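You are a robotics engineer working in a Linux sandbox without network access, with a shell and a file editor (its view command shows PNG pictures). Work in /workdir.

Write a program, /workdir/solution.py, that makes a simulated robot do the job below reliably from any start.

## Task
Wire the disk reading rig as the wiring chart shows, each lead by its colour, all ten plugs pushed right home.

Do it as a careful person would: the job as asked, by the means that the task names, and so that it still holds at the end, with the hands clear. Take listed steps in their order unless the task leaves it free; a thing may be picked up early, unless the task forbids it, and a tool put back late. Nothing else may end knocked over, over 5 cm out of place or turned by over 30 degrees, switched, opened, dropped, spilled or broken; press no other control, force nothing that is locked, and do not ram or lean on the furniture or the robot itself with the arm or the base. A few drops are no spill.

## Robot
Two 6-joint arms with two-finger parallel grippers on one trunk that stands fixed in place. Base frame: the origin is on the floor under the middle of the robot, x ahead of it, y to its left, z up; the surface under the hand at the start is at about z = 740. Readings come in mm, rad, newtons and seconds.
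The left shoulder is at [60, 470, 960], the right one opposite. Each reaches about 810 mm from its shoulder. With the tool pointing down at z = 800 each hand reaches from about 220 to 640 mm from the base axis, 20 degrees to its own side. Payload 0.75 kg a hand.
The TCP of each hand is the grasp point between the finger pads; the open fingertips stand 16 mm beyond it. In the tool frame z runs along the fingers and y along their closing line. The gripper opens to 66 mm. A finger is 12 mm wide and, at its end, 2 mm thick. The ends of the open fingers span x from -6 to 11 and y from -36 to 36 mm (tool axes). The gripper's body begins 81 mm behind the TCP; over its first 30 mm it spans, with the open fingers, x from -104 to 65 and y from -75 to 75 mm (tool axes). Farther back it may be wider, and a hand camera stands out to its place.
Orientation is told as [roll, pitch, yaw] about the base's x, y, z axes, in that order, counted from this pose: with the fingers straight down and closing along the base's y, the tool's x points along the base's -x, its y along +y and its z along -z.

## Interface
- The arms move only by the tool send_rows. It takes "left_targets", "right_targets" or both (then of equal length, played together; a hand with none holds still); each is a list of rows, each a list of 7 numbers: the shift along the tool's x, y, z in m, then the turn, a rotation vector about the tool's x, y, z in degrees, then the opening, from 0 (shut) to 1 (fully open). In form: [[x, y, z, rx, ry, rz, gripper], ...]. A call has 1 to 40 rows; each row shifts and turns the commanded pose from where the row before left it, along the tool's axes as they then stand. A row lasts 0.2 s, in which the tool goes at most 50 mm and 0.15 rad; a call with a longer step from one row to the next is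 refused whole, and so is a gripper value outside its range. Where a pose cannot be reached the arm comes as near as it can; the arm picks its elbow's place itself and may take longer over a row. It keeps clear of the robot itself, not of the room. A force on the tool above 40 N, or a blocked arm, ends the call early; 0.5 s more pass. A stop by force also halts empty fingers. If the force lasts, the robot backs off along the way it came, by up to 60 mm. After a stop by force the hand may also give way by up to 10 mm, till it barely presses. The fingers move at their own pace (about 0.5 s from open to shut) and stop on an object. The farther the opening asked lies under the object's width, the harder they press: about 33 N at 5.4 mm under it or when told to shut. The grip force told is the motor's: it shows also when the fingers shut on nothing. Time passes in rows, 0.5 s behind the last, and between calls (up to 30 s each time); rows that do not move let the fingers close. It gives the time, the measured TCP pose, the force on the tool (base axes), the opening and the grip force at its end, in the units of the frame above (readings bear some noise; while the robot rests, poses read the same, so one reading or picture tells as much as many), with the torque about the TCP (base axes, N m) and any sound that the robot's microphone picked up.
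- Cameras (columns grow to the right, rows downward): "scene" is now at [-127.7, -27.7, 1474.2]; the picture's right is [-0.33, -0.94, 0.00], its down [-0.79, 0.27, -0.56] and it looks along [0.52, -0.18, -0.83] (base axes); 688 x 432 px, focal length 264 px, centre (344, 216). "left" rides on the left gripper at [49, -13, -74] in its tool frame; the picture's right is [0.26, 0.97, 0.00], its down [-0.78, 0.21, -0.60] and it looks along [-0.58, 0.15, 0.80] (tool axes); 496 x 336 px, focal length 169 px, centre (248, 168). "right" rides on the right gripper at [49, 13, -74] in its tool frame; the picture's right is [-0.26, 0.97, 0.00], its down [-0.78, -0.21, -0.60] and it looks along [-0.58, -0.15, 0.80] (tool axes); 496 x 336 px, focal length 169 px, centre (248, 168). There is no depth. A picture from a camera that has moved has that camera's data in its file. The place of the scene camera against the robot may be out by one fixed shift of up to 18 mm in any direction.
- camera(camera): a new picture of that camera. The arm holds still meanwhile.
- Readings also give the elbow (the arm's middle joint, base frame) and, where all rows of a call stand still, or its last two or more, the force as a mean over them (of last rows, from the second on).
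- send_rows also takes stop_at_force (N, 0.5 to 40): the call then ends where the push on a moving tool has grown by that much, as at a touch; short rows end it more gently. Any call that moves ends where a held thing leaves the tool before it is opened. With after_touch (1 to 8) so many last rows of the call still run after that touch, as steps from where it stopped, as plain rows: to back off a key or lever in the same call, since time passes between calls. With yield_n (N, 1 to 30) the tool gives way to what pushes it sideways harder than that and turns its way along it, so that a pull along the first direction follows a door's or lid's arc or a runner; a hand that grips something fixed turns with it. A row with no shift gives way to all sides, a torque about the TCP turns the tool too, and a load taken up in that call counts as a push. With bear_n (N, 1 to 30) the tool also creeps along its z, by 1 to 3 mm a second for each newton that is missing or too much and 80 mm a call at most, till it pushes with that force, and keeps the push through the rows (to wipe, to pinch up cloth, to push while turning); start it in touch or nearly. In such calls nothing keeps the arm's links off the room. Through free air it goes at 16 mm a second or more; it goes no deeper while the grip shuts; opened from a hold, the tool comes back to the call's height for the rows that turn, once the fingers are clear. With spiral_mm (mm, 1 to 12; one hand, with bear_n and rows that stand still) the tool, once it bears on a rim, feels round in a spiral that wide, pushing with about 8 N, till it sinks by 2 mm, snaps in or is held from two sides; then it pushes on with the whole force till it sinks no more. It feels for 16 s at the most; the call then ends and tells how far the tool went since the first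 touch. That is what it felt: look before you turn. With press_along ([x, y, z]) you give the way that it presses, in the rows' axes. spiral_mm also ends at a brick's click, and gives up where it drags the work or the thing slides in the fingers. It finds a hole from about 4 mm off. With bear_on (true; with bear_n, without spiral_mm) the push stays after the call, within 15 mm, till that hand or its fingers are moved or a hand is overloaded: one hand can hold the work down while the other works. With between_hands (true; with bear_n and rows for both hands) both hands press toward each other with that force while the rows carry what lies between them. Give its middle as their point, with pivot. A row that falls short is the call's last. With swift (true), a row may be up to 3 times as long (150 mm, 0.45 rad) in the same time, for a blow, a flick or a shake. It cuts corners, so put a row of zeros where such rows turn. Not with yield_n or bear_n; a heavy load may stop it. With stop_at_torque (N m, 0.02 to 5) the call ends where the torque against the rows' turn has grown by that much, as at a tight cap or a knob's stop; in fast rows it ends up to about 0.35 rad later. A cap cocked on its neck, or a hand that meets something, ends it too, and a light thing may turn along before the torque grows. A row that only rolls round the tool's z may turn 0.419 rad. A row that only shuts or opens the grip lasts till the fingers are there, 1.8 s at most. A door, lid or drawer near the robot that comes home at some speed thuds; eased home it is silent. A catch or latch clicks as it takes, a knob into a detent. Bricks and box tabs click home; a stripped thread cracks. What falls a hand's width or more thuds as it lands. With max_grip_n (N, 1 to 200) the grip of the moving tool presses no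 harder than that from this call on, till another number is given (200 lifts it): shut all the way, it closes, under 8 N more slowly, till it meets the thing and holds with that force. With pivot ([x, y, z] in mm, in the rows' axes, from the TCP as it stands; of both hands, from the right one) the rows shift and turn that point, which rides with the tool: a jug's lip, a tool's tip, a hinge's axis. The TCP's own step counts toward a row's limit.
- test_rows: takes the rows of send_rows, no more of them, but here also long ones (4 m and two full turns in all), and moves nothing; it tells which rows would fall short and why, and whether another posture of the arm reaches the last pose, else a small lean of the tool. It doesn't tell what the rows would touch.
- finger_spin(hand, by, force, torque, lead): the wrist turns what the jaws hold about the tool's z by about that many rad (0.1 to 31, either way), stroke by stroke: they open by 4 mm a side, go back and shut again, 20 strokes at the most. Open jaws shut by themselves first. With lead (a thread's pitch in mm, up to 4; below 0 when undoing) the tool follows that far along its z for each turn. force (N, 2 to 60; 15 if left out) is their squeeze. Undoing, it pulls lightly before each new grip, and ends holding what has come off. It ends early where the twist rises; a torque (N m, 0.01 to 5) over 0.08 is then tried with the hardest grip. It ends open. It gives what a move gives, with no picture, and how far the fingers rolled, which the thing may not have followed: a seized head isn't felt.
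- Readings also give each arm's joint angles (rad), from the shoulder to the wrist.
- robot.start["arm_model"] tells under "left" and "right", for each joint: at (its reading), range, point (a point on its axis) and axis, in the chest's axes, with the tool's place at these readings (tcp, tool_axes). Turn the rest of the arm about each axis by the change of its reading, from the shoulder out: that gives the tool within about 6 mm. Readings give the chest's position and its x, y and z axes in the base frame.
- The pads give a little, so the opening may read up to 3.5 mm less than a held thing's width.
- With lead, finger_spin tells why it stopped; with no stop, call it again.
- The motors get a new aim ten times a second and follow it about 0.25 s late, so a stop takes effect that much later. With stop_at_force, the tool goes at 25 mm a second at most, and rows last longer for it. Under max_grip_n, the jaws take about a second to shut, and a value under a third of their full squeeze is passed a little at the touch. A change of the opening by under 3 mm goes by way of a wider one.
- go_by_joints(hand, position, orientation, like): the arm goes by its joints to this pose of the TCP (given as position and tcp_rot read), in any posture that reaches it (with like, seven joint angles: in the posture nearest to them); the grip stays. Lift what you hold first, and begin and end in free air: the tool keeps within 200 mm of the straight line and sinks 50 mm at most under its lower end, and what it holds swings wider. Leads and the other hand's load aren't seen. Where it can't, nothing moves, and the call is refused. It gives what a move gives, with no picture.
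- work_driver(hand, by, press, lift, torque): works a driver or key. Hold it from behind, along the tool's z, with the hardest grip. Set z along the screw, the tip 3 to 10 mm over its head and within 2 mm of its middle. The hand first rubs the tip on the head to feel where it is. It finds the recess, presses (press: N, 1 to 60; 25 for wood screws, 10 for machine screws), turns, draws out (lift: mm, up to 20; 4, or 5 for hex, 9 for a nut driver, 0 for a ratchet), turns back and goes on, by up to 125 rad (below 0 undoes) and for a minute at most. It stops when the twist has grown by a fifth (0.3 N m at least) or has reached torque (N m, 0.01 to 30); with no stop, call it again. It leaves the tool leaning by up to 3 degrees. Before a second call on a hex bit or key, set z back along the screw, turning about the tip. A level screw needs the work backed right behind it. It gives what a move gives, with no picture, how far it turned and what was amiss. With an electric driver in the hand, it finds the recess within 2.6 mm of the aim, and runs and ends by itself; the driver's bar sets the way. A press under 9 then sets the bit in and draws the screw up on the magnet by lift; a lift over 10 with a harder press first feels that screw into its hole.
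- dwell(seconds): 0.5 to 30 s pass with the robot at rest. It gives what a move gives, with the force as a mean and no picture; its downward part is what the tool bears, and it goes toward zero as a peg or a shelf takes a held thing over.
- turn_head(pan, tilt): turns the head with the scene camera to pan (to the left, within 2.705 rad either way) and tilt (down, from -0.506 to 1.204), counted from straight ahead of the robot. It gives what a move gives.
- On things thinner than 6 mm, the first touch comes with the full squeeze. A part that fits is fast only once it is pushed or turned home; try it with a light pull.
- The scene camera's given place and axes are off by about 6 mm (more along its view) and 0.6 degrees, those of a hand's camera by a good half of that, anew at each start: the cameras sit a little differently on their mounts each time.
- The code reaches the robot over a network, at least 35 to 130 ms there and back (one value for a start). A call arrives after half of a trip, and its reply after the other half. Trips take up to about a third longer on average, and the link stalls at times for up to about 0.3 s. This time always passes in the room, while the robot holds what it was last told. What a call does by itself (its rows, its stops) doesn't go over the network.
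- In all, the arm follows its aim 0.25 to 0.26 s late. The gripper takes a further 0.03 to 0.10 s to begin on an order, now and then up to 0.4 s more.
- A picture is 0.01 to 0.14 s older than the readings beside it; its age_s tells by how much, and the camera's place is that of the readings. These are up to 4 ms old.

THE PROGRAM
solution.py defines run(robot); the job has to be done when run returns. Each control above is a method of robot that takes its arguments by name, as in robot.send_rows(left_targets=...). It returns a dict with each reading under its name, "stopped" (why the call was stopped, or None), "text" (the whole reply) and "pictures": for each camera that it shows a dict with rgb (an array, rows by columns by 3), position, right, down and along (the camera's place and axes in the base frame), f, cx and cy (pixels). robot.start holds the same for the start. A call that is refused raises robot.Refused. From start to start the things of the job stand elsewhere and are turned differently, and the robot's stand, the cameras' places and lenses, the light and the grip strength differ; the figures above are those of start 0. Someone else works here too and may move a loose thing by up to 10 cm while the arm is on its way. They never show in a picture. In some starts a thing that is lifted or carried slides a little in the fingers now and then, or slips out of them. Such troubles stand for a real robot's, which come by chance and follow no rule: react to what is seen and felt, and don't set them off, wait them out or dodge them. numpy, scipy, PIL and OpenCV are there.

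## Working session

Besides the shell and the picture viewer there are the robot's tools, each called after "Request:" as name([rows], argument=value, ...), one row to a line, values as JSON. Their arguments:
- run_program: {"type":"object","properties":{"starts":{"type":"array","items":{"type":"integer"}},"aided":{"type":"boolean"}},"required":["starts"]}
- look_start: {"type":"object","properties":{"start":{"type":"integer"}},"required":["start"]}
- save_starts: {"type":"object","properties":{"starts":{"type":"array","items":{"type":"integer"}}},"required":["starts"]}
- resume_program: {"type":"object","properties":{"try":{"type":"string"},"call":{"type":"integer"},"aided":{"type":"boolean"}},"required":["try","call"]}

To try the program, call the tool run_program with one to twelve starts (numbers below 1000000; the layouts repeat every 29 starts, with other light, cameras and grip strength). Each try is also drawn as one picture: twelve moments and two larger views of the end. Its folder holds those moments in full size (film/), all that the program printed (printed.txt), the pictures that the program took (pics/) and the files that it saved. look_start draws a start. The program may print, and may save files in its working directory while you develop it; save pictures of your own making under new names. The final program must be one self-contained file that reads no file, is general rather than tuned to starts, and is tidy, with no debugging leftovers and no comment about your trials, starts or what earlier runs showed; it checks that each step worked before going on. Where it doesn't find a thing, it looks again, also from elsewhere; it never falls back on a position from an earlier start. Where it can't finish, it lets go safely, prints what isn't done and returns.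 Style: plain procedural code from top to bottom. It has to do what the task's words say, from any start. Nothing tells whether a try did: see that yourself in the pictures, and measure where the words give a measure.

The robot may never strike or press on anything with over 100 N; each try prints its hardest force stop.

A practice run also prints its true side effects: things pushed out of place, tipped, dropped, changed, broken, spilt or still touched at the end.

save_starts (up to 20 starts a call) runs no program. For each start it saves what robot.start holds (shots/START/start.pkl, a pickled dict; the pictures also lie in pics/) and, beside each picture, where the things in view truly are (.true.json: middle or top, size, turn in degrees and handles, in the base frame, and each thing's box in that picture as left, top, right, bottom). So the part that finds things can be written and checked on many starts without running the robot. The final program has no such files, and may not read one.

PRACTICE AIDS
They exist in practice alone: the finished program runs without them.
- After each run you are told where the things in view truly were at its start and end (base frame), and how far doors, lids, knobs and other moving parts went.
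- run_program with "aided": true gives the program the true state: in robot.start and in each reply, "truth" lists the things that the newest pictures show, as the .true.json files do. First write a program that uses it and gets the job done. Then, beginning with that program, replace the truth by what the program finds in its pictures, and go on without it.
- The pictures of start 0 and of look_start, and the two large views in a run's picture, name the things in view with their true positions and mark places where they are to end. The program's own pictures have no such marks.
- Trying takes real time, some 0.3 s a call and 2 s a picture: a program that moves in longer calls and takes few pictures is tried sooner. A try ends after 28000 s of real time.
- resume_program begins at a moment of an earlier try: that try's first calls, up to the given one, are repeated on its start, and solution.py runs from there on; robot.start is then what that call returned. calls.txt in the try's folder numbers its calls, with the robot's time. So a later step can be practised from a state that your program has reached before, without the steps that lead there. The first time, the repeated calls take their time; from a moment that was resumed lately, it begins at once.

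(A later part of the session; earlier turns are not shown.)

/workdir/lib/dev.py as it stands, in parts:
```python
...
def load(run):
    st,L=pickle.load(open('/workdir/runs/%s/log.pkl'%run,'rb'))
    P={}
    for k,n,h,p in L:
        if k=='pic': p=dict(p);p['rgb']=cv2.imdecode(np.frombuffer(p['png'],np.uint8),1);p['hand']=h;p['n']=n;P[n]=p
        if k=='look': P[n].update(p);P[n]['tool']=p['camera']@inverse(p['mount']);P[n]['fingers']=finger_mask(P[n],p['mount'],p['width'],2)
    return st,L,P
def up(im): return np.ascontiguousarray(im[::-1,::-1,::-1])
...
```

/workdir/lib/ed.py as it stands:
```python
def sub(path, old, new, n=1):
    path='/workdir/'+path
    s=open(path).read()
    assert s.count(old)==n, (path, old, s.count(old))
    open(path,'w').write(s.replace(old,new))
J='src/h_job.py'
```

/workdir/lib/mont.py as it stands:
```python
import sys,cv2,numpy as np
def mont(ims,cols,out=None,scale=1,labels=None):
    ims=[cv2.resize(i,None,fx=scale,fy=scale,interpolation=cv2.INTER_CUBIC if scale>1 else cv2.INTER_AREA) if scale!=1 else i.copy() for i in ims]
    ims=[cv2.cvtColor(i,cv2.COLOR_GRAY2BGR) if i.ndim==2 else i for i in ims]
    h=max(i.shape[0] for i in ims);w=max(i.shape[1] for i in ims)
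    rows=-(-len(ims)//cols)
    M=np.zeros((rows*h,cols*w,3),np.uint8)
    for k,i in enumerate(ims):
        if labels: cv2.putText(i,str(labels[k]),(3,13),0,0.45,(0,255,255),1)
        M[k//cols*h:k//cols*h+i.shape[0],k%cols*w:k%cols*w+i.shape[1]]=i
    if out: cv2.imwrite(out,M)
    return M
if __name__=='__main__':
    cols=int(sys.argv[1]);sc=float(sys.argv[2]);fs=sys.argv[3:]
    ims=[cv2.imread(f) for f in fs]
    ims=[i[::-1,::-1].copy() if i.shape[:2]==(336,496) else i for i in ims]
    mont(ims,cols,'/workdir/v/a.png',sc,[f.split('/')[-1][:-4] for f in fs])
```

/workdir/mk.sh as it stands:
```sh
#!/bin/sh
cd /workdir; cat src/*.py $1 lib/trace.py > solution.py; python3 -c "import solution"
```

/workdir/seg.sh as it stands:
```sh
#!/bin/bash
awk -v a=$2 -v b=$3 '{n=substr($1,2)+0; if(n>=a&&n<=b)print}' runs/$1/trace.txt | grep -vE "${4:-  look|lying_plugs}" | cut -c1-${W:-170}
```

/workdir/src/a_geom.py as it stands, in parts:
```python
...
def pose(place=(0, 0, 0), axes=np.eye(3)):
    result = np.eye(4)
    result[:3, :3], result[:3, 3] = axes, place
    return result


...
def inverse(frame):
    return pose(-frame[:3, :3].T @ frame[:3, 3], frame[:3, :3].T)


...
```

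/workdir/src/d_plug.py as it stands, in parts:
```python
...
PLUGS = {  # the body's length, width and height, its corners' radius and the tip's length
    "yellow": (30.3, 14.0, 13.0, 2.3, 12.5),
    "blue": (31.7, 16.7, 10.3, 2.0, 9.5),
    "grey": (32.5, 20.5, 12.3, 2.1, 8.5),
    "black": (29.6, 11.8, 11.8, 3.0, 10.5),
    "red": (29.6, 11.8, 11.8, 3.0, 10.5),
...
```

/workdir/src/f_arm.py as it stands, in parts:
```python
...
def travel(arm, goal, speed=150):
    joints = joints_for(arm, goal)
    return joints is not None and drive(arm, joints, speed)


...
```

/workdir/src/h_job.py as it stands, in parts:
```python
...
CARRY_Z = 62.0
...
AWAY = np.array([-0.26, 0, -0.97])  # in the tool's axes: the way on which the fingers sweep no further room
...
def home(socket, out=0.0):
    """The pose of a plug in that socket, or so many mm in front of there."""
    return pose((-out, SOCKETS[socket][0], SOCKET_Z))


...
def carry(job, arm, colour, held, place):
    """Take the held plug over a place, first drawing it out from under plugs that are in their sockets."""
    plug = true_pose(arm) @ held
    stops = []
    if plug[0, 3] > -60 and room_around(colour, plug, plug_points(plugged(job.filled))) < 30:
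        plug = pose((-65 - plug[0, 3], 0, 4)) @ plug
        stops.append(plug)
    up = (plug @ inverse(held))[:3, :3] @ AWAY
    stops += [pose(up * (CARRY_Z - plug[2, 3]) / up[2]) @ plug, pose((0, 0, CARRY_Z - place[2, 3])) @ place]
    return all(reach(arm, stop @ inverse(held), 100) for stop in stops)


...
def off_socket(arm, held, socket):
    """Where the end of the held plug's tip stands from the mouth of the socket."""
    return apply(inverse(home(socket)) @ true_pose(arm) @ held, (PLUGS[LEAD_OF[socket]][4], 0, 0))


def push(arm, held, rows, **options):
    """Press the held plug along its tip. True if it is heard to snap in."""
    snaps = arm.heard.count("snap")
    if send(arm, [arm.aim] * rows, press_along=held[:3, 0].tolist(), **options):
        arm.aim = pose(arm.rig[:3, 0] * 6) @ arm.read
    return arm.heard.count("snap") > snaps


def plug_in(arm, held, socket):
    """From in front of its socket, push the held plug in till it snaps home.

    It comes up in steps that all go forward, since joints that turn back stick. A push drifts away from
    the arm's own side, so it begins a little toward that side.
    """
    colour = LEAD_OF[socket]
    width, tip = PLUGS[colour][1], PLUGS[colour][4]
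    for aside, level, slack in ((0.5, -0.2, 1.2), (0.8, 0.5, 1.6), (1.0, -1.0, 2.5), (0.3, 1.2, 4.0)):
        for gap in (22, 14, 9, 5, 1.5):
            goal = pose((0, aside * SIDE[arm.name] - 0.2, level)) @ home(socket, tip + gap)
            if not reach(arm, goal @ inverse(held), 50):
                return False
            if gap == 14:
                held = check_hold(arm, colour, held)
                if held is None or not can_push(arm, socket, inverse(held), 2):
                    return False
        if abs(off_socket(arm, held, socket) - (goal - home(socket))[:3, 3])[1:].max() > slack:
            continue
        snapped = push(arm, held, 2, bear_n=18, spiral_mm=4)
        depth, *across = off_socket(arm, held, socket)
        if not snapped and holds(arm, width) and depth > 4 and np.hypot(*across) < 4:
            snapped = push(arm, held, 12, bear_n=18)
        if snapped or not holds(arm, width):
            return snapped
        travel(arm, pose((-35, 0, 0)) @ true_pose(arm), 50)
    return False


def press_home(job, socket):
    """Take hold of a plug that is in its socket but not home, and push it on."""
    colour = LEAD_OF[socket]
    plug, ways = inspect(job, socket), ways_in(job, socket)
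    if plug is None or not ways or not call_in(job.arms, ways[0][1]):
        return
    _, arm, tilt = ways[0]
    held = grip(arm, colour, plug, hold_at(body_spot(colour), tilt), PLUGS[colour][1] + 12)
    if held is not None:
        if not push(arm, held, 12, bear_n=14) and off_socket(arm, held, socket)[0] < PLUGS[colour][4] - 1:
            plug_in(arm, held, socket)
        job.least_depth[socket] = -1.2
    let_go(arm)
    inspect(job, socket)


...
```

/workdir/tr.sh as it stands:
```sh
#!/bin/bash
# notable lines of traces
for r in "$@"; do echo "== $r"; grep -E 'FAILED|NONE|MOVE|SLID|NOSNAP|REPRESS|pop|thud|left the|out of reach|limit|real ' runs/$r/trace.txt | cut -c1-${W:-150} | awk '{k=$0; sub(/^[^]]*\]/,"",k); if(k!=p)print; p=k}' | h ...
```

```bash
cd /workdir && cat > t.py <<'EOF'
exec(open('lib/dev.py').read())
st,L,P=load('014_start11');ims=[up(P[218]['rgb'])]
st,L,P=load('011_start11');ns=sorted(P);print([n for n in ns if 90<n<150])
f=lambda n:max(m for m in ns if m<=n)
ims+=[up(P[f(n)]['rgb']) for n in (18,60,100,106,144)]
cv2.imwrite('v/a.png',np.vstack([np.hstack(ims[:3]),np.hstack(ims[3:])]))
EOF
python3 t.py;  W=150 ./seg.sh 011_start11 97 165 'lying|settle|look|in_socket'; W=150 ./seg.sh 014_start11 154 163 'lying'
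```

```text
[96, 98, 100, 103, 105, 112, 118, 120, 122, 125, 127, 136, 144, 146, 148]
[98 147s] survey black 1 (([ -37.6 -158.7 -6.3], pic98, cover 0, 12)) 
[98 147s] choose_grip black R tilt 24 back 15 open 25 lift 2.0 [ -37.6 -158.7 -6.3] supply 19 V
[107 158s] grip black [-0.7 0. -0. 0. -0.1 0. ] width 10.80 (1.00, 0.96) q [ 1.9 -0.7 0.5]
[112 165s] check_hold [-0.1 -0.1 0.6 -0.2 -0.3 0.2]  [6.3 6.5 6.4 6.4 6.4 6.4]
[115 173s]   REPLY the right tool went since the first touch: [5.8, 0.1, 0.1] | heard: snap | stopped in row 2 (right hand): sank
[115 173s] push supply 19 V from [-1.6 0.1 -0. ] to [ 0.9 -0.3 -1.1] [-5.4 -1.7 8.4] 10.80 
[115 173s] plug_in supply 19 V OK
[120 178s] survey grey 2 (([-59.9 -2.5 19.6], pic120, cover 0, 6), ([-60.1 -63.2 38.4], pic120, cover 0, 1)) 
[120 178s] choose_grip grey R tilt 24 back 15 open 28 lift 2.0 [-60.1 -63.2 38.4] screen VIDEO
[130 192s] grip grey [-0.5 0. 0.2 0. 0.3 0. ] width 19.80 (1.00, 0.63) q [ 1.8 -0.3 0.3]
[132 194s]   FORCE R [11.6 5.1 -8.9]
[136 200s] check_hold [ 0.9 -0.1 1.4 -0. -1.3 -0.1]  [8.5 8.4 7.2 8.2 8.3 4.2]
[141 208s]   REPLY the right tool went since the first touch: [7.9, 0.3, 0.1] | heard: snap | stopped in row 2 (right hand): sank
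[141 208s] push screen VIDEO from [-1.5 0.9 -0.7] to [-0. 0.2 0.8] [-2.9 -1.6 2. ] 19.80 
[141 208s] plug_in screen VIDEO OK
[148 215s] survey grey 1 (([-62. -2.9 40.1], pic148, cover 0, 10)) 
[148 215s] choose_grip grey R tilt 21 back 15 open 34 lift 2.0 [-62. -2.9 40.1] computer VIDEO
[157 226s] grip grey [-0.1 0. -1. 0. 0. 0. ] width 19.80 (1.00, 0.86) q [ 1.6 -0. 0.5]
[162 234s] check_hold [ -0.5 0.1 3.4 -0.2 -13.8 0.5] SLID [6.7 8.3 7.7 8.1 6.3 8. ]
[162 234s] plug_in computer VIDEO FAILED
[156 738s]   look R [-31.1 86.6 83.1 1.3 -28.1 -0.3] jump [ 0.5 -0.1 -0. -0. -0. 0.2]
[158 740s]   look R [-27.3 84.5 56.4 1.3 -27.6 -0.9] jump [-0.2 0. 0.2 0.1 -0.1 -0. ]
[162 745s] settle FAILED [ 1.2 -0.9 4.1] -> [-0.5 -0.5 -2.5]
[162 745s] grip yellow FAILED width 25.80 (1.00, 0.92) q [ 0.8 -0.4 1. ]
```

View /workdir/v/a.png

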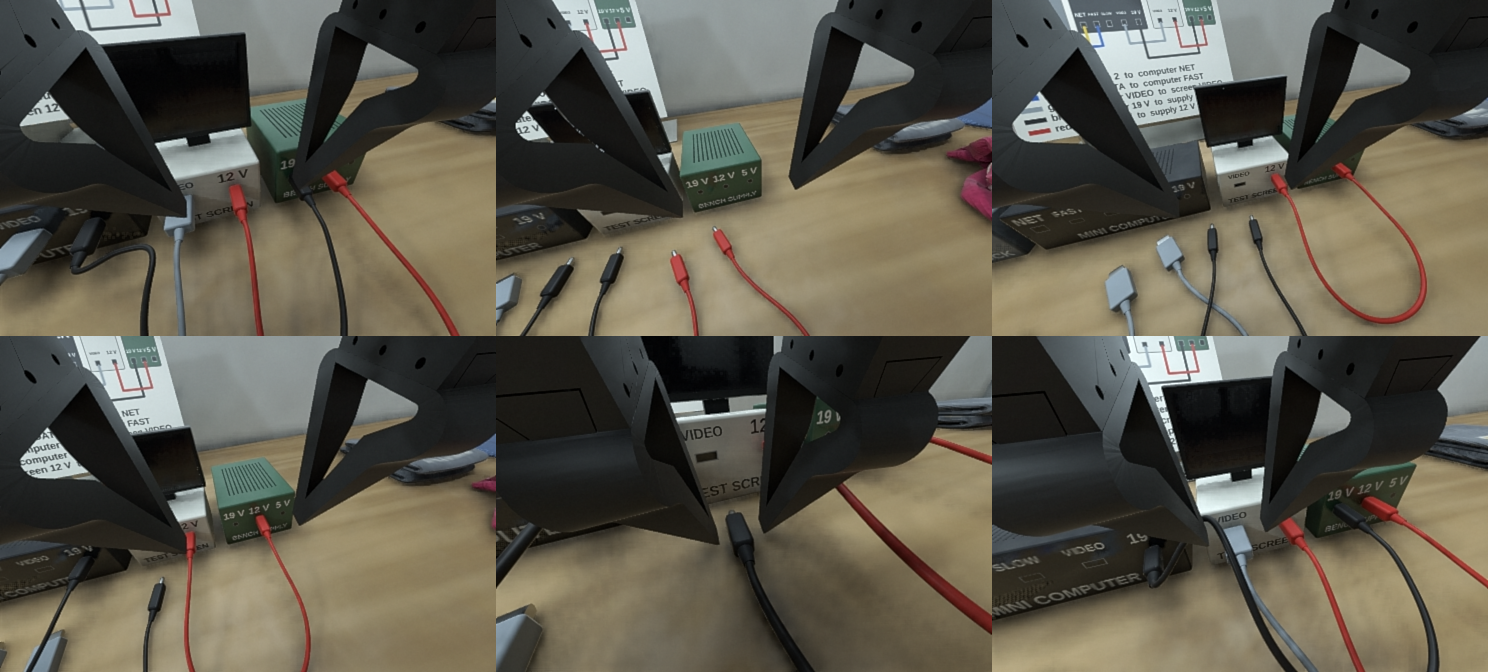

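```bash
cd /workdir && python3 - <<'EOF'
exec(open('lib/ed.py').read())
sub(J,'''    up = (plug @ inverse(held))[:3, :3] @ AWAY
    stops += [pose(up * (CARRY_Z - plug[2, 3]) / up[2]) @ plug, pose((0, 0, CARRY_Z - place[2, 3])) @ place]
''','''    stops += [pose((0, 0, CARRY_Z - end[2, 3])) @ end for end in (plug, place)]
''')
sub(J,'push(arm, held, 12, bear_n=18)','push(arm, held, 12, bear_n=13)')
sub(J,'''        if not push(arm, held, 12, bear_n=14) and off_socket(arm, held, socket)[0] < PLUGS[colour][4] - 1:
''','''        travel(arm, home(socket, -1) @ inverse(held), 20)
        if not push(arm, held, 12, bear_n=10) and off_socket(arm, held, socket)[0] < PLUGS[colour][4] - 3:
''')
EOF
./mk.sh
```

```text
(no output)
```

Request:
run_program(starts=[3,4,10,0,2,5,40,7,6])

```text
start 3: the program ran to its end; ended at 484 s after 331 calls; force stops 0; side effects: none; picture: runs/015_start3/film.png
truly, at the start (base frame, mm): yellow network lead middle [255.0, 249.0, 744.0]; yellow network plug middle [354.0, 293.0, 746.0], turned -80.0 degrees; yellow network plug middle [360.0, 239.0, 747.0], turned -81.0 degrees; blue data lead middle [300.0, 186.0, 743.0]; blue data plug middle [405.0, 185.0, 745.0], turned -106.0 degrees; blue data plug middle [392.0, 134.0, 745.0], turned -105.0 degrees; grey video lead middle [351.0, 89.0, 743.0]; grey video plug middle [456.0, 105.0, 746.0], turned -99.0 degrees; grey video plug middle [448.0, 53.0, 746.0], turned -99.0 degrees; black power lead middle [336.0, -24.0, 743.0]; black power plug middle [442.0, -23.0, 746.0], turned -103.0 degrees; black power plug middle [430.0, -73.0, 746.0], turned -103.0 degrees; red power lead middle [254.0, -166.0, 742.0]; red power plug middle [359.0, -156.0, 746.0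], turned -99.0 degrees; red power plug middle [351.0, -207.0, 746.0], turned -99.0 degrees
truly, at the end (base frame, mm): yellow network lead middle [395.0, 218.0, 765.0]; yellow network plug middle [489.0, 318.0, 780.0], turned -90.0 degrees; yellow network plug middle [488.0, 120.0, 780.0], turned -90.0 degrees; blue data lead middle [387.0, 138.0, 761.0]; blue data plug middle [485.0, 194.0, 780.0], turned -90.0 degrees; blue data plug middle [485.0, 82.0, 780.0], turned -90.0 degrees; grey video lead middle [386.0, -63.0, 764.0]; grey video plug middle [486.0, -1.0, 780.0], turned -90.0 degrees; grey video plug middle [485.0, -118.0, 780.0], turned -90.0 degrees; black power lead middle [393.0, -137.0, 765.0]; black power plug middle [487.0, -47.0, 780.0], turned -90.0 degrees; black power plug middle [486.0, -228.0, 780.0], turned -91.0 degrees; red power lead middle [387.0, -215.0, 761.0]; red power plug middle [487.0, -168.0, 780.0], turned -90.0 degrees; red power plug middle [487.0, -262.0, 780.0], turned -90.0 degrees; pink t-shirt middle [377.0, -656.0, 768.0], its own corners (two of the hem, then the upper outer ends) [[314.0, -638.0, 742.0], [343.0, -725.0, 742.0], [373.0, -752.0, 741.0], [333.0, -574.0, 741.0]], the middle of its top edge [477.0, -677.0, 742.0], 20% lying open
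All ten plugs are home.

start 4: the program ran to its end; ended at 481 s after 334 calls; force stops 0; side effects: none; picture: runs/015_start4/film.png
truly, at the start (base frame, mm): yellow network lead middle [287.0, 131.0, 743.0]; yellow network plug middle [393.0, 142.0, 746.0], turned -98.0 degrees; yellow network plug middle [386.0, 90.0, 746.0], turned -98.0 degrees; blue data lead middle [352.0, -36.0, 743.0]; blue data plug middle [429.0, 34.0, 745.0], turned -60.0 degrees; blue data plug middle [454.0, -11.0, 745.0], turned -60.0 degrees; grey video lead middle [291.0, -135.0, 743.0]; grey video plug middle [385.0, -88.0, 746.0], turned -77.0 degrees; grey video plug middle [397.0, -138.0, 746.0], turned -77.0 degrees; black power lead middle [305.0, -268.0, 743.0]; black power plug middle [408.0, -245.0, 746.0], turned -92.0 degrees; black power plug middle [407.0, -297.0, 746.0], turned -92.0 degrees; red power lead middle [292.0, -391.0, 743.0]; red power plug middle [387.0, -346.0, 746.0], turned -79.0 degrees; red power plug middle [397.0, -397.0, 746.0], turned -79.0 degrees; wiring chart middle [717.0, -129.0, 906.0], turned -91.0 degrees
truly, at the end (base frame, mm): yellow network lead middle [395.0, 69.0, 764.0]; yellow network plug middle [489.0, 168.0, 780.0], turned -90.0 degrees; yellow network plug middle [488.0, -30.0, 780.0], turned -90.0 degrees; blue data lead middle [386.0, -11.0, 760.0]; blue data plug middle [485.0, 44.0, 779.0], turned -89.0 degrees; blue data plug middle [485.0, -68.0, 780.0], turned -90.0 degrees; grey video lead middle [386.0, -210.0, 763.0]; grey video plug middle [486.0, -151.0, 780.0], turned -90.0 degrees; grey video plug middle [486.0, -268.0, 780.0], turned -90.0 degrees; black power lead middle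 [393.0, -287.0, 764.0]; black power plug middle [487.0, -197.0, 780.0], turned -90.0 degrees; black power plug middle [487.0, -378.0, 780.0], turned -90.0 degrees; red power lead middle [387.0, -365.0, 760.0]; red power plug middle [487.0, -318.0, 780.0], turned -90.0 degrees; red power plug middle [487.0, -412.0, 780.0], turned -90.0 degrees; wiring chart middle [717.0, -129.0, 906.0], turned -91.0 degrees
All ten plugs are home.

start 10: the program ran to its end; ended at 402 s after 293 calls; force stops 1, the hardest at 40 N; side effects: none; picture: runs/015_start10/film.png
truly, at the start (base frame, mm): yellow network lead middle [319.0, 158.0, 743.0]; yellow network plug middle [386.0, 241.0, 746.0], turned -53.0 degrees; yellow network plug middle [417.0, 199.0, 746.0], turned -53.0 degrees; blue data lead middle [395.0, 48.0, 743.0]; blue data plug middle [478.0, 113.0, 745.0], turned -66.0 degrees; blue data plug middle [499.0, 65.0, 745.0], turned -66.0 degrees; grey video lead middle [371.0, -73.0, 744.0]; grey video plug middle [466.0, -27.0, 746.0], turned -78.0 degrees; grey video plug middle [476.0, -78.0, 746.0], turned -78.0 degrees; black power lead middle [334.0, -115.0, 743.0]; black power plug middle [439.0, -126.0, 746.0], turned -110.0 degrees; black power plug middle [421.0, -175.0, 746.0], turned -110.0 degrees; red power lead middle [395.0, -215.0, 743.0]; red power plug middle [502.0, -235.0, 746.0], turned -122.0 degrees; red power plug middle [475.0, -279.0, 746.0], turned -122.0 degrees
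truly, at the end (base frame, mm): yellow network lead middle [445.0, 169.0, 765.0]; yellow network plug middle [539.0, 268.0, 780.0], turned -90.0 degrees; yellow network plug middle [539.0, 70.0, 780.0], turned -90.0 degrees; blue data lead middle [437.0, 89.0, 759.0]; blue data plug middle [536.0, 144.0, 780.0], turned -90.0 degrees; blue data plug middle [535.0, 32.0, 779.0], turned -91.0 degrees; grey video lead middle [436.0, -117.0, 769.0]; grey video plug middle [535.0, -51.0, 780.0], turned -90.0 degrees; grey video plug middle [535.0, -168.0, 780.0], turned -90.0 degrees; black power lead middle [468.0, -188.0, 786.0]; black power plug middle [535.0, -97.0, 780.0], turned -88.0 degrees; black power plug middle [537.0, -278.0, 780.0], turned -91.0 degrees; red power lead middle [438.0, -275.0, 760.0]; red power plug middle [537.0, -218.0, 780.0], turned -90.0 degrees; red power plug middle [537.0, -312.0, 780.0], turned -90.0 degrees
All ten plugs are home.

start 0: the program ran to its end; ended at 405 s after 297 calls; force stops 0; side effects: none; picture: runs/015_start0/film.png
truly, at the start (base frame, mm): yellow network lead middle [325.0, 156.0, 743.0]; yellow network plug middle [409.0, 222.0, 746.0], turned -66.0 degrees; yellow network plug middle [430.0, 175.0, 746.0], turned -65.0 degrees; blue data lead middle [266.0, 102.0, 744.0]; blue data plug middle [371.0, 109.0, 745.0], turned -99.0 degrees; blue data plug middle [362.0, 57.0, 745.0], turned -101.0 degrees; grey video lead middle [353.0, -65.0, 746.0]; grey video plug middle [432.0, 6.0, 746.0], turned -62.0 degrees; grey video plug middle [457.0, -39.0, 746.0], turned -62.0 degrees; black power lead middle [299.0, -75.0, 743.0]; black power plug middle [401.0, -101.0, 746.0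], turned -119.0 degrees; black power plug middle [376.0, -147.0, 746.0], turned -119.0 degrees; red power lead middle [290.0, -202.0, 743.0]; red power plug middle [388.0, -241.0, 746.0], turned -126.0 degrees; red power plug middle [357.0, -283.0, 746.0], turned -126.0 degrees
truly, at the end (base frame, mm): yellow network lead middle [395.0, 170.0, 764.0]; yellow network plug middle [489.0, 268.0, 780.0], turned -90.0 degrees; yellow network plug middle [488.0, 70.0, 779.0], turned -91.0 degrees; blue data lead middle [387.0, 88.0, 761.0]; blue data plug middle [485.0, 144.0, 780.0], turned -90.0 degrees; blue data plug middle [485.0, 32.0, 780.0], turned -90.0 degrees; grey video lead middle [385.0, -109.0, 765.0]; grey video plug middle [485.0, -51.0, 780.0], turned -90.0 degrees; grey video plug middle [485.0, -168.0, 780.0], turned -90.0 degrees; black power lead middle [393.0, -188.0, 764.0]; black power plug middle [487.0, -97.0, 780.0], turned -90.0 degrees; black power plug middle [487.0, -278.0, 780.0], turned -90.0 degrees; red power lead middle [387.0, -265.0, 760.0]; red power plug middle [487.0, -218.0, 780.0], turned -90.0 degrees; red power plug middle [487.0, -312.0, 780.0], turned -90.0 degrees
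All ten plugs are home.

start 2: the program ran to its end; ended at 477 s after 368 calls; force stops 0; side effects: none; picture: runs/015_start2/film.png
truly, at the start (base frame, mm): yellow network lead middle [366.0, 300.0, 743.0]; yellow network plug middle [471.0, 278.0, 746.0], turned -116.0 degrees; yellow network plug middle [448.0, 231.0, 746.0], turned -116.0 degrees; blue data lead middle [367.0, 81.0, 743.0]; blue data plug middle [469.0, 105.0, 745.0], turned -91.0 degrees; blue data plug middle [468.0, 53.0, 745.0], turned -91.0 degrees; grey video lead middle [357.0, -63.0, 744.0]; grey video plug middle [464.0, -29.0, 746.0], turned -87.0 degrees; grey video plug middle [453.0, -75.0, 746.0], turned -79.0 degrees; black power lead middle [352.0, -151.0, 745.0]; black power plug middle [449.0, -116.0, 746.0], turned -87.0 degrees; black power plug middle [458.0, -172.0, 746.0], turned -86.0 degrees; red power lead middle [391.0, -304.0, 743.0]; red power plug middle [468.0, -231.0, 746.0], turned -61.0 degrees; red power plug middle [493.0, -277.0, 746.0], turned -61.0 degrees
truly, at the end (base frame, mm): yellow network lead middle [445.0, 168.0, 765.0]; yellow network plug middle [538.0, 268.0, 780.0], turned -90.0 degrees; yellow network plug middle [538.0, 70.0, 780.0], turned -90.0 degrees; blue data lead middle [437.0, 88.0, 760.0]; blue data plug middle [535.0, 144.0, 780.0], turned -90.0 degrees; blue data plug middle [535.0, 32.0, 780.0], turned -90.0 degrees; grey video lead middle [440.0, -112.0, 757.0]; grey video plug middle [536.0, -50.0, 780.0], turned -90.0 degrees; grey video plug middle [535.0, -167.0, 779.0], turned -90.0 degrees; black power lead middle [443.0, -186.0, 764.0]; black power plug middle [537.0, -97.0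, 780.0], turned -90.0 degrees; black power plug middle [537.0, -278.0, 780.0], turned -90.0 degrees; red power lead middle [437.0, -265.0, 760.0]; red power plug middle [537.0, -218.0, 780.0], turned -90.0 degrees; red power plug middle [537.0, -312.0, 780.0], turned -90.0 degrees
All ten plugs are home.

start 5: the program ran to its end; ended at 402 s after 295 calls; force stops 0; side effects: none; picture: runs/015_start5/film.png
truly, at the start (base frame, mm): yellow network lead middle [337.0, 210.0, 743.0]; yellow network plug middle [424.0, 273.0, 746.0], turned -68.0 degrees; yellow network plug middle [443.0, 225.0, 746.0], turned -67.0 degrees; blue data lead middle [287.0, 124.0, 744.0]; blue data plug middle [383.0, 162.0, 745.0], turned -81.0 degrees; blue data plug middle [393.0, 111.0, 745.0], turned -88.0 degrees; grey video lead middle [318.0, -23.0, 744.0]; grey video plug middle [397.0, 47.0, 746.0], turned -63.0 degrees; grey video plug middle [421.0, 1.0, 746.0], turned -62.0 degrees; black power lead middle [294.0, -88.0, 743.0]; black power plug middle [399.0, -78.0, 746.0], turned -99.0 degrees; black power plug middle [392.0, -130.0, 746.0], turned -99.0 degrees; red power lead middle [265.0, -184.0, 743.0]; red power plug middle [369.0, -167.0, 746.0], turned -95.0 degrees; red power plug middle [365.0, -218.0, 746.0], turned -95.0 degrees
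truly, at the end (base frame, mm): yellow network lead middle [396.0, 219.0, 765.0]; yellow network plug middle [489.0, 318.0, 780.0], turned -90.0 degrees; yellow network plug middle [489.0, 120.0, 780.0], turned -90.0 degrees; blue data lead middle [387.0, 138.0, 760.0]; blue data plug middle [485.0, 194.0, 780.0], turned -90.0 degrees; blue data plug middle [485.0, 82.0, 780.0], turned -90.0 degrees; grey video lead middle [389.0, -72.0, 764.0]; grey video plug middle [485.0, -1.0, 780.0], turned -90.0 degrees; grey video plug middle [485.0, -118.0, 780.0], turned -90.0 degrees; black power lead middle [403.0, -152.0, 764.0]; black power plug middle [487.0, -47.0, 780.0], turned -89.0 degrees; black power plug middle [487.0, -228.0, 780.0], turned -90.0 degrees; red power lead middle [387.0, -215.0, 760.0]; red power plug middle [487.0, -168.0, 780.0], turned -90.0 degrees; red power plug middle [487.0, -262.0, 780.0], turned -90.0 degrees; pink t-shirt middle [377.0, -656.0, 768.0], its own corners (two of the hem, then the upper outer ends) [[314.0, -638.0, 742.0], [343.0, -725.0, 742.0], [373.0, -752.0, 741.0], [333.0, -574.0, 741.0]], the middle of its top edge [477.0, -677.0, 742.0], 20% lying open
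All ten plugs are home.

start 40: the program ran to its end; ended at 555 s after 409 calls; force stops 1, the hardest at 40 N; side effects: none; picture: runs/015_start40/film.png
truly, at the start (base frame, mm): yellow network lead middle [260.0, 215.0, 743.0]; yellow network plug middle [363.0, 184.0, 746.0], turned -120.0 degrees; yellow network plug middle [337.0, 140.0, 746.0], turned -120.0 degrees; blue data lead middle [297.0, 68.0, 743.0]; blue data plug middle [402.0, 62.0, 745.0], turned -108.0 degrees; blue data plug middle [387.0, 12.0, 745.0], turned -108.0 degrees; grey video lead middle [347.0, -141.0, 744.0]; grey video plug middle [425.0, -71.0, 746.0], turned -63.0 degrees; grey video plug middle [449.0, -117.0, 746.0], turned -64.0 degrees; black power lead middle [348.0, -189.0, 744.0]; black power plug middle [451.0, -169.0, 746.0], turned -94.0 degrees; black power plug middle [449.0, -223.0, 746.0], turned -94.0 degrees; red power lead middle [340.0, -352.0, 743.0]; red power plug middle [427.0, -293.0, 746.0], turned -70.0 degrees; red power plug middle [445.0, -342.0, 746.0], turned -70.0 degrees
truly, at the end (base frame, mm): yellow network lead middle [394.0, 123.0, 765.0]; yellow network plug middle [489.0, 218.0, 780.0], turned -90.0 degrees; yellow network plug middle [487.0, 21.0, 781.0], turned -95.0 degrees; blue data lead middle [387.0, 38.0, 761.0]; blue data plug middle [485.0, 94.0, 780.0], turned -90.0 degrees; blue data plug middle [485.0, -18.0, 780.0], turned -90.0 degrees; grey video lead middle [390.0, -179.0, 770.0]; grey video plug middle [485.0, -101.0, 781.0], turned -90.0 degrees; grey video plug middle [485.0, -218.0, 780.0], turned -90.0 degrees; black power lead middle [407.0, -254.0, 767.0]; black power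 plug middle [487.0, -147.0, 780.0], turned -90.0 degrees; black power plug middle [487.0, -328.0, 780.0], turned -90.0 degrees; red power lead middle [387.0, -315.0, 760.0]; red power plug middle [487.0, -268.0, 780.0], turned -90.0 degrees; red power plug middle [487.0, -362.0, 780.0], turned -90.0 degrees
All ten plugs are home.

start 7: the program ran to its end; ended at 442 s after 341 calls; force stops 0; side effects: none; picture: runs/015_start7/film.png
truly, at the start (base frame, mm): yellow network lead middle [350.0, 179.0, 744.0]; yellow network plug middle [459.0, 210.0, 746.0], turned -87.0 degrees; yellow network plug middle [448.0, 153.0, 747.0], turned -88.0 degrees; blue data lead middle [362.0, 98.0, 744.0]; blue data plug middle [461.0, 112.0, 745.0], turned -99.0 degrees; blue data plug middle [466.0, 62.0, 745.0], turned -98.0 degrees; grey video lead middle [363.0, -94.0, 743.0]; grey video plug middle [435.0, -18.0, 746.0], turned -58.0 degrees; grey video plug middle [463.0, -62.0, 746.0], turned -58.0 degrees; black power lead middle [354.0, -192.0, 744.0]; black power plug middle [455.0, -156.0, 746.0], turned -84.0 degrees; black power plug middle [457.0, -208.0, 746.0], turned -86.0 degrees; red power lead middle [383.0, -264.0, 743.0]; red power plug middle [489.0, -256.0, 746.0], turned -99.0 degrees; red power plug middle [480.0, -307.0, 746.0], turned -100.0 degrees
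truly, at the end (base frame, mm): yellow network lead middle [448.0, 167.0, 761.0]; yellow network plug middle [538.0, 268.0, 780.0], turned -90.0 degrees; yellow network plug middle [538.0, 70.0, 781.0], turned -90.0 degrees; blue data lead middle [437.0, 88.0, 760.0]; blue data plug middle [535.0, 144.0, 780.0], turned -90.0 degrees; blue data plug middle [535.0, 32.0, 780.0], turned -90.0 degrees; grey video lead middle [436.0, -109.0, 765.0]; grey video plug middle [535.0, -51.0, 781.0], turned -90.0 degrees; grey video plug middle [536.0, -168.0, 780.0], turned -90.0 degrees; black power lead middle [443.0, -186.0, 764.0]; black power plug middle [537.0, -97.0, 780.0], turned -90.0 degrees; black power plug middle [536.0, -277.0, 780.0], turned -91.0 degrees; red power lead middle [438.0, -265.0, 760.0]; red power plug middle [537.0, -218.0, 780.0], turned -90.0 degrees; red power plug middle [537.0, -312.0, 780.0], turned -90.0 degrees
All ten plugs are home.

start 6: the program ran to its end; ended at 414 s after 309 calls; force stops 0; side effects: none; picture: runs/015_start6/film.png
truly, at the start (base frame, mm): yellow network lead middle [253.0, 152.0, 743.0]; yellow network plug middle [337.0, 218.0, 746.0], turned -66.0 degrees; yellow network plug middle [358.0, 171.0, 746.0], turned -66.0 degrees; blue data lead middle [311.0, 130.0, 746.0]; blue data plug middle [417.0, 119.0, 745.0], turned -110.0 degrees; blue data plug middle [400.0, 70.0, 745.0], turned -110.0 degrees; grey video lead middle [310.0, -54.0, 743.0]; grey video plug middle [393.0, 8.0, 746.0], turned -69.0 degrees; grey video plug middle [415.0, -39.0, 746.0], turned -67.0 degrees; black power lead middle [267.0, -159.0, 743.0]; black power plug middle [360.0, -116.0,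 746.0], turned -78.0 degrees; black power plug middle [369.0, -146.0, 746.0], turned -73.0 degrees; red power lead middle [305.0, -333.0, 743.0]; red power plug middle [392.0, -274.0, 746.0], turned -70.0 degrees; red power plug middle [410.0, -322.0, 746.0], turned -70.0 degrees
truly, at the end (base frame, mm): yellow network lead middle [395.0, 169.0, 766.0]; yellow network plug middle [488.0, 268.0, 780.0], turned -90.0 degrees; yellow network plug middle [488.0, 70.0, 780.0], turned -90.0 degrees; blue data lead middle [385.0, 88.0, 762.0]; blue data plug middle [485.0, 144.0, 780.0], turned -90.0 degrees; blue data plug middle [485.0, 32.0, 780.0], turned -90.0 degrees; grey video lead middle [386.0, -110.0, 762.0]; grey video plug middle [485.0, -51.0, 780.0], turned -90.0 degrees; grey video plug middle [486.0, -168.0, 780.0], turned -90.0 degrees; black power lead middle [393.0, -187.0, 763.0]; black power plug middle [487.0, -97.0, 780.0], turned -90.0 degrees; black power plug middle [487.0, -278.0, 780.0], turned -90.0 degrees; red power lead middle [387.0, -265.0, 760.0]; red power plug middle [487.0, -218.0, 780.0], turned -90.0 degrees; red power plug middle [487.0, -312.0, 780.0], turned -90.0 degrees
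All ten plugs are home.
```

```bash
cd /workdir; N=22 W=130 ./tr.sh $(ls runs | grep ^015)
```

```text
== 015_start0
[297 405s] real 582 cpu 43
== 015_start10
[130 191s] push screen VIDEO from [-1.7 -0.3 -0.8] to [-0.1 -0.1 0.7] [-14.3 4.4 -2.9] 19.80 R NOSNAP
[131 194s] push screen VIDEO from [ 8.4 -0.1 0.3] to [ 0. -0.2 0.8] [-19.2 0.8 -0.2] 19.80 R NOSNAP
[264 368s]   REPLY the left tool went since the first touch: [6.6, -0.3, -0.6] | heard: snap | stopped in row 2 (left hand): the f
[293 402s] real 602 cpu 47
== 015_start2
[118 150s] choose_grip NONE
[118 150s] choose_move grey MOVE [-48. -26.6 35.8] R tilt 20 back 51 [-90. -71.6 0. ]
[149 192s] check_hold [ 4. -0. 0.5 0. 0.1 -0.3] SLID [8.1 6.1 7.5 6.1 7.9 2.1]
[155 198s] check_hold [ 1.7 -0. 3.1 -0. -5.4 -0.4] SLID [7.2 8.7 4.3 8.7 8.5 7. ]
[164 215s] choose_grip NONE
[164 215s] choose_move grey MOVE [-23.1 -92.1 54.4] R tilt 20 back 67 [ -70. -107.1 54.4]
[311 408s] travel FAILED L [-75. -17.3 160. 0.1 -25.7 -0.1] None
[335 437s] push screen VIDEO from [ 5.2 0.2 -2. ] to [-2. 0.7 -1.3] [-17.8 -7. -0.2] 19.80 R NOSNAP
[339 442s] press_home REPRESS screen VIDEO True
[353 457s] travel FAILED L [-76.5 -16.2 160. 0.1 -25.8 -0.1] None
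[368 477s] real 693 cpu 60
== 015_start3
[116 175s] choose_grip NONE
[116 175s] choose_move grey MOVE [-36. 15.7 -10.6] L tilt 20 back 15 [-70. -29.3 -10.6]
[177 266s] check_hold [-0.2 0.2 3.4 -0.3 -9.2 0.8] SLID [7.4 8.4 7.6 8.4 6.5 7.8]
[177 266s] plug_in computer VIDEO FAILED
[331 484s] real 659 cpu 55
== 015_start4
[203 296s] push dock DATA from [-1.6 -0.8 -0.4] to [ 0.7 0.3 -12.6] [-1.2 1. 2.5] 16.20 R NOSNAP
[207 300s] check_hold [ -2.7 -0.7 8.2 -0.1 -22.9 -0.9] SLID [3.9 6.3 3.3 9.1 6.9 6.2]
[207 300s] plug_in dock DATA FAILED
[256 376s] push dock DATA from [ 7.2 -0.2 -0.3] to [-1.7 -0.7 -1.9] [-18.3 15.2 6.8] 15.80 L NOSNAP
[260 380s] press_home REPRESS dock DATA True
[334 481s] real 665 cpu 55
== 015_start40
[63 86s] choose_move grey MOVE [-32.3 -47.1 23.4] R tilt 20 back 15 [-90. -62.1 0. ]
[132 179s]   REPLY heard: pop
[134 182s] grip grey FAILED width 21.30 (1.00, 0.78) q [ 1.8 -0.2 0.2]
[147 196s] choose_move grey MOVE [-49.9 -52.4 36.8] R tilt 10 back 51 [-90. -67.4 0. ]
[189 253s] choose_grip NONE
[189 253s] choose_move grey MOVE [-74.6 -32.4 33.5] R tilt 10 back 51 [-70. -62.4 20. ]
[243 328s] check_hold [-5.6 -0.1 1.2 -0.2 -1.2 0.2] SLID [7.3 7.6 7.7 7.3 5. 8.5]
[243 328s] plug_in computer VIDEO FAILED
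[379 519s]   REPLY the left tool went since the first touch: [6.5, -0.5, 0.1] | heard: snap | stopped in row 2 (left hand): the fo
[381 522s] travel FAILED L [-42. 84.3 97.1 2.5 -12.2 -0.3] [ 0.9 1. 0.7 -0.2 1.4 0.9]
[409 555s] real 814 cpu 74
== 015_start5
[183 252s] choose_move yellow MOVE [-46.6 192.5 22.2] L tilt 20 back 15 [-110. 192.5 22.2]
[282 384s] travel FAILED L [-75. -82. 160. 0.5 -26.1 0.2] None
[295 402s] real 585 cpu 51
== 015_start6
[152 201s] check_hold [ -0.1 -0.1 3.5 -0.1 -19.3 0.6] SLID [6.1 8.3 7.3 8.5 6.4 7.8]
[152 201s] plug_in computer VIDEO FAILED
[177 237s] check_hold [ -0.7 -0.4 3.3 0. -15.8 -0.9] SLID [6.4 8.4 5.8 8.3 6.9 7.9]
[309 414s] real 579 cpu 48
== 015_start7
[109 140s] check_hold [ 1.9 -0.2 3.6 -0.1 -7.5 0.2] SLID [5.2 5.1 5.1 6.2 6. 4.9]
[159 217s] push computer VIDEO from [-0.9 0.2 -0.4] to [ -7.2 7.2 -13.4] [-1.2 12.3 1. ] 20.00 R NOSNAP
[307 400s] push screen 12 V from [10.2 -0.5 -0.2] to [ 0.6 -0.2 0.4] [-17.7 -5.4 2.6] 11.00 R NOSNAP
[311 405s] press_home REPRESS screen 12 V True
[341 442s] real 633 cpu 48
```

```bash
cd /workdir && W=175 ./seg.sh 015_start10 108 140 'lying|settle|look' ; grep -E 'in_socket computer (19|NET)|push computer NET' runs/015_start10/trace.txt | cut -c1-150; echo; W=260 ./seg.sh 015_start40 376 394 'lying|settle|look'; python3 tq.py 015 | head -12; cat > t.py <<'EOF'
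exec(open('lib/dev.py').read())
st,L,P=load('015_start10');ns=sorted(P)
f=lambda n:max(m for m in ns if m<=n)
ims=[up(P[f(n)]['rgb']) for n in (112,126,134,285)]
st,L,P=load('015_start40');ns=sorted(P)
ims+=[up(P[f(n)]['rgb']) for n in (383,392)]
cv2.imwrite('v/a.png',np.vstack([np.hstack(ims[:3]),np.hstack(ims[3:])]))
EOF
python3 t.py
```

```text
[110 151s] survey grey 2 (([-65.2 -7.3 20.9], pic108, cover 0, 5), ([-51.6 -61.2 33.4], pic110, cover 0, 1)) 
[110 151s] choose_grip grey R tilt 24 back 21 open 34 lift 4.7 [-51.6 -61.2 33.4] screen VIDEO
[112 154s] in_socket screen VIDEO empty (1.00, 0.15)
[120 163s] grip grey [ 0.1 0. 0.8 0. -0.1 0. ] width 20.00 (1.00, 0.68) q [ 1.5 -0.2 0.4]
[126 170s] check_hold [ 0.6 0.1 -0. -0. -0.2 0.6]  [7.8 6.7 5.8 6.8 5.5 7.7]
[130 191s]   REPLY the right tool went since the first touch: [5.9, 0.0, 1.7]
[130 191s] push screen VIDEO from [-1.7 -0.3 -0.8] to [-0.1 -0.1 0.7] [-14.3 4.4 -2.9] 19.80 R NOSNAP
[131 194s] push screen VIDEO from [ 8.4 -0.1 0.3] to [ 0. -0.2 0.8] [-19.2 0.8 -0.2] 19.80 R NOSNAP
[135 198s] check_hold [-0.5 0. -0.6 0.1 0.7 0.1]  [7.9 7.8 7.7 7.8 7. 8.1]
[139 205s]   REPLY the right tool went since the first touch: [7.7, 0.0, 0.1] | heard: snap | stopped in row 2 (right hand): sank
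[139 205s] push screen VIDEO from [-1. 0.4 0.9] to [1. 0.2 0.1] [-0.3 0.6 5.8] 19.80 R 
[139 205s] plug_in screen VIDEO OK
[64 92s] in_socket computer 19 V empty (1.00, 0.00)
[83 116s] in_socket computer 19 V [ 0.9 -0.2 0. 0.1 0.1 0.4] (1.00, 0.90)
[248 345s] in_socket computer NET empty (1.00, 0.00)
[264 368s] push computer NET from [-0.9 -0.3 0.7] to [ 1. -0.4 -1.6] [ 4.8 -4.4 5.5] 13.00 L 
[267 371s] in_socket computer NET [ 1. -0.1 0. -0.2 -0.4 -1.2] (0.78, 0.91)
[273 378s] in_socket computer NET [ 1.2 -0.8 0. -0.5 -0.5 -1.6] (1.00, 0.96)
[283 392s] in_socket computer 19 V [ 0.4 -0.5 0. 0. 0.3 2.4] (1.00, 0.86)

[379 519s]   REPLY the left tool went since the first touch: [6.5, -0.5, 0.1] | heard: snap | stopped in row 2 (left hand): the force on the tool passed its limit at 40 N (the readings are from after the stop)
[379 519s] push computer NET from [-1.4 0. 0.3] to [ 0.8 -1. -0.6] [-1.5 0.8 4.1] 12.70 L 
[379 519s] plug_in computer NET OK
[381 522s]   REPLY stopped in row 5 (left hand): the arm was blocked
[381 522s] travel FAILED L [-42. 84.3 97.1 2.5 -12.2 -0.3] [ 0.9 1. 0.7 -0.2 1.4 0.9]
[382 522s]   UNLOCATED L [-51.5 96.6 34.2 7.3 -8.5 -0.9] jump [ 0.1 -0.2 -0. 0. 0. 0. ]
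[382 522s] in_socket computer NET [ 0.5 0.3 0. -0.4 -0.6 -5.2] (0.93, 0.96)
[385 527s] in_socket switch 2 [ 0.6 -0.5 0. -0.2 -0.2 -0.4] (1.00, 0.98)
[387 529s] in_socket dock DATA [-0.1 -0.5 0. 0.3 0.4 0. ] (1.00, 0.98)
[389 531s] in_socket computer NET [-0.3 0.4 0. -0.6 -0. -4.5] (1.00, 0.92)
[391 533s] in_socket computer FAST [-0.1 0.2 0. -0.2 0. -0.3] (1.00, 0.83)
94 91 from [-1.5 -0.4 -0.2] [0.6 0.7 0.5] to [ 0.9 -0.2 -0.7] [0.6 0.4 0.9]
computer 19 V 10 0 [-1.8 -0.9 -0.4] [ 1.1 -0.1 -0.8] [0.5 0.3 0.7]
computer FAST 9 0 [-1.6  0.1 -0.3] [ 0.9 -0.5 -1.2] [0.4 0.2 0.9]
computer NET 9 0 [-1.2  0.2 -0.1] [ 1.  -0.4 -1.2] [0.6 0.3 0.7]
computer VIDEO 10 1 [-1.4 -1.   0. ] [ 1.   0.2 -0.1] [0.5 0.3 1. ]
dock DATA 10 1 [-1.5 -0.1 -0.3] [ 0.8 -0.3 -1.2] [0.4 0.5 1.4]
screen 12 V 9 0 [-1.7 -0.8 -0.3] [ 1.1 -0.1 -0.8] [0.7 0.3 0.6]
screen VIDEO 10 1 [-1.6 -0.6  0.1] [ 0.6 -0.2 -0.1] [0.7 0.3 0.5]
supply 12 V 9 0 [-1.3 -0.4 -0.1] [ 0.8 -0.1 -0.3] [0.8 0.4 0.4]
supply 19 V 9 0 [-1.6 -0.6 -0.3] [ 1.2 -0.2 -0.2] [0.5 0.2 0.7]
switch 2 9 0 [-1.6  0.  -0.4] [ 0.6 -0.2 -0.7] [0.3 0.3 0.4]
015_start7 159 computer VIDEO [-0.9  0.2 -0.4] [ -7.2   7.2 -13.4] [-1.2 12.3  1. ]
```

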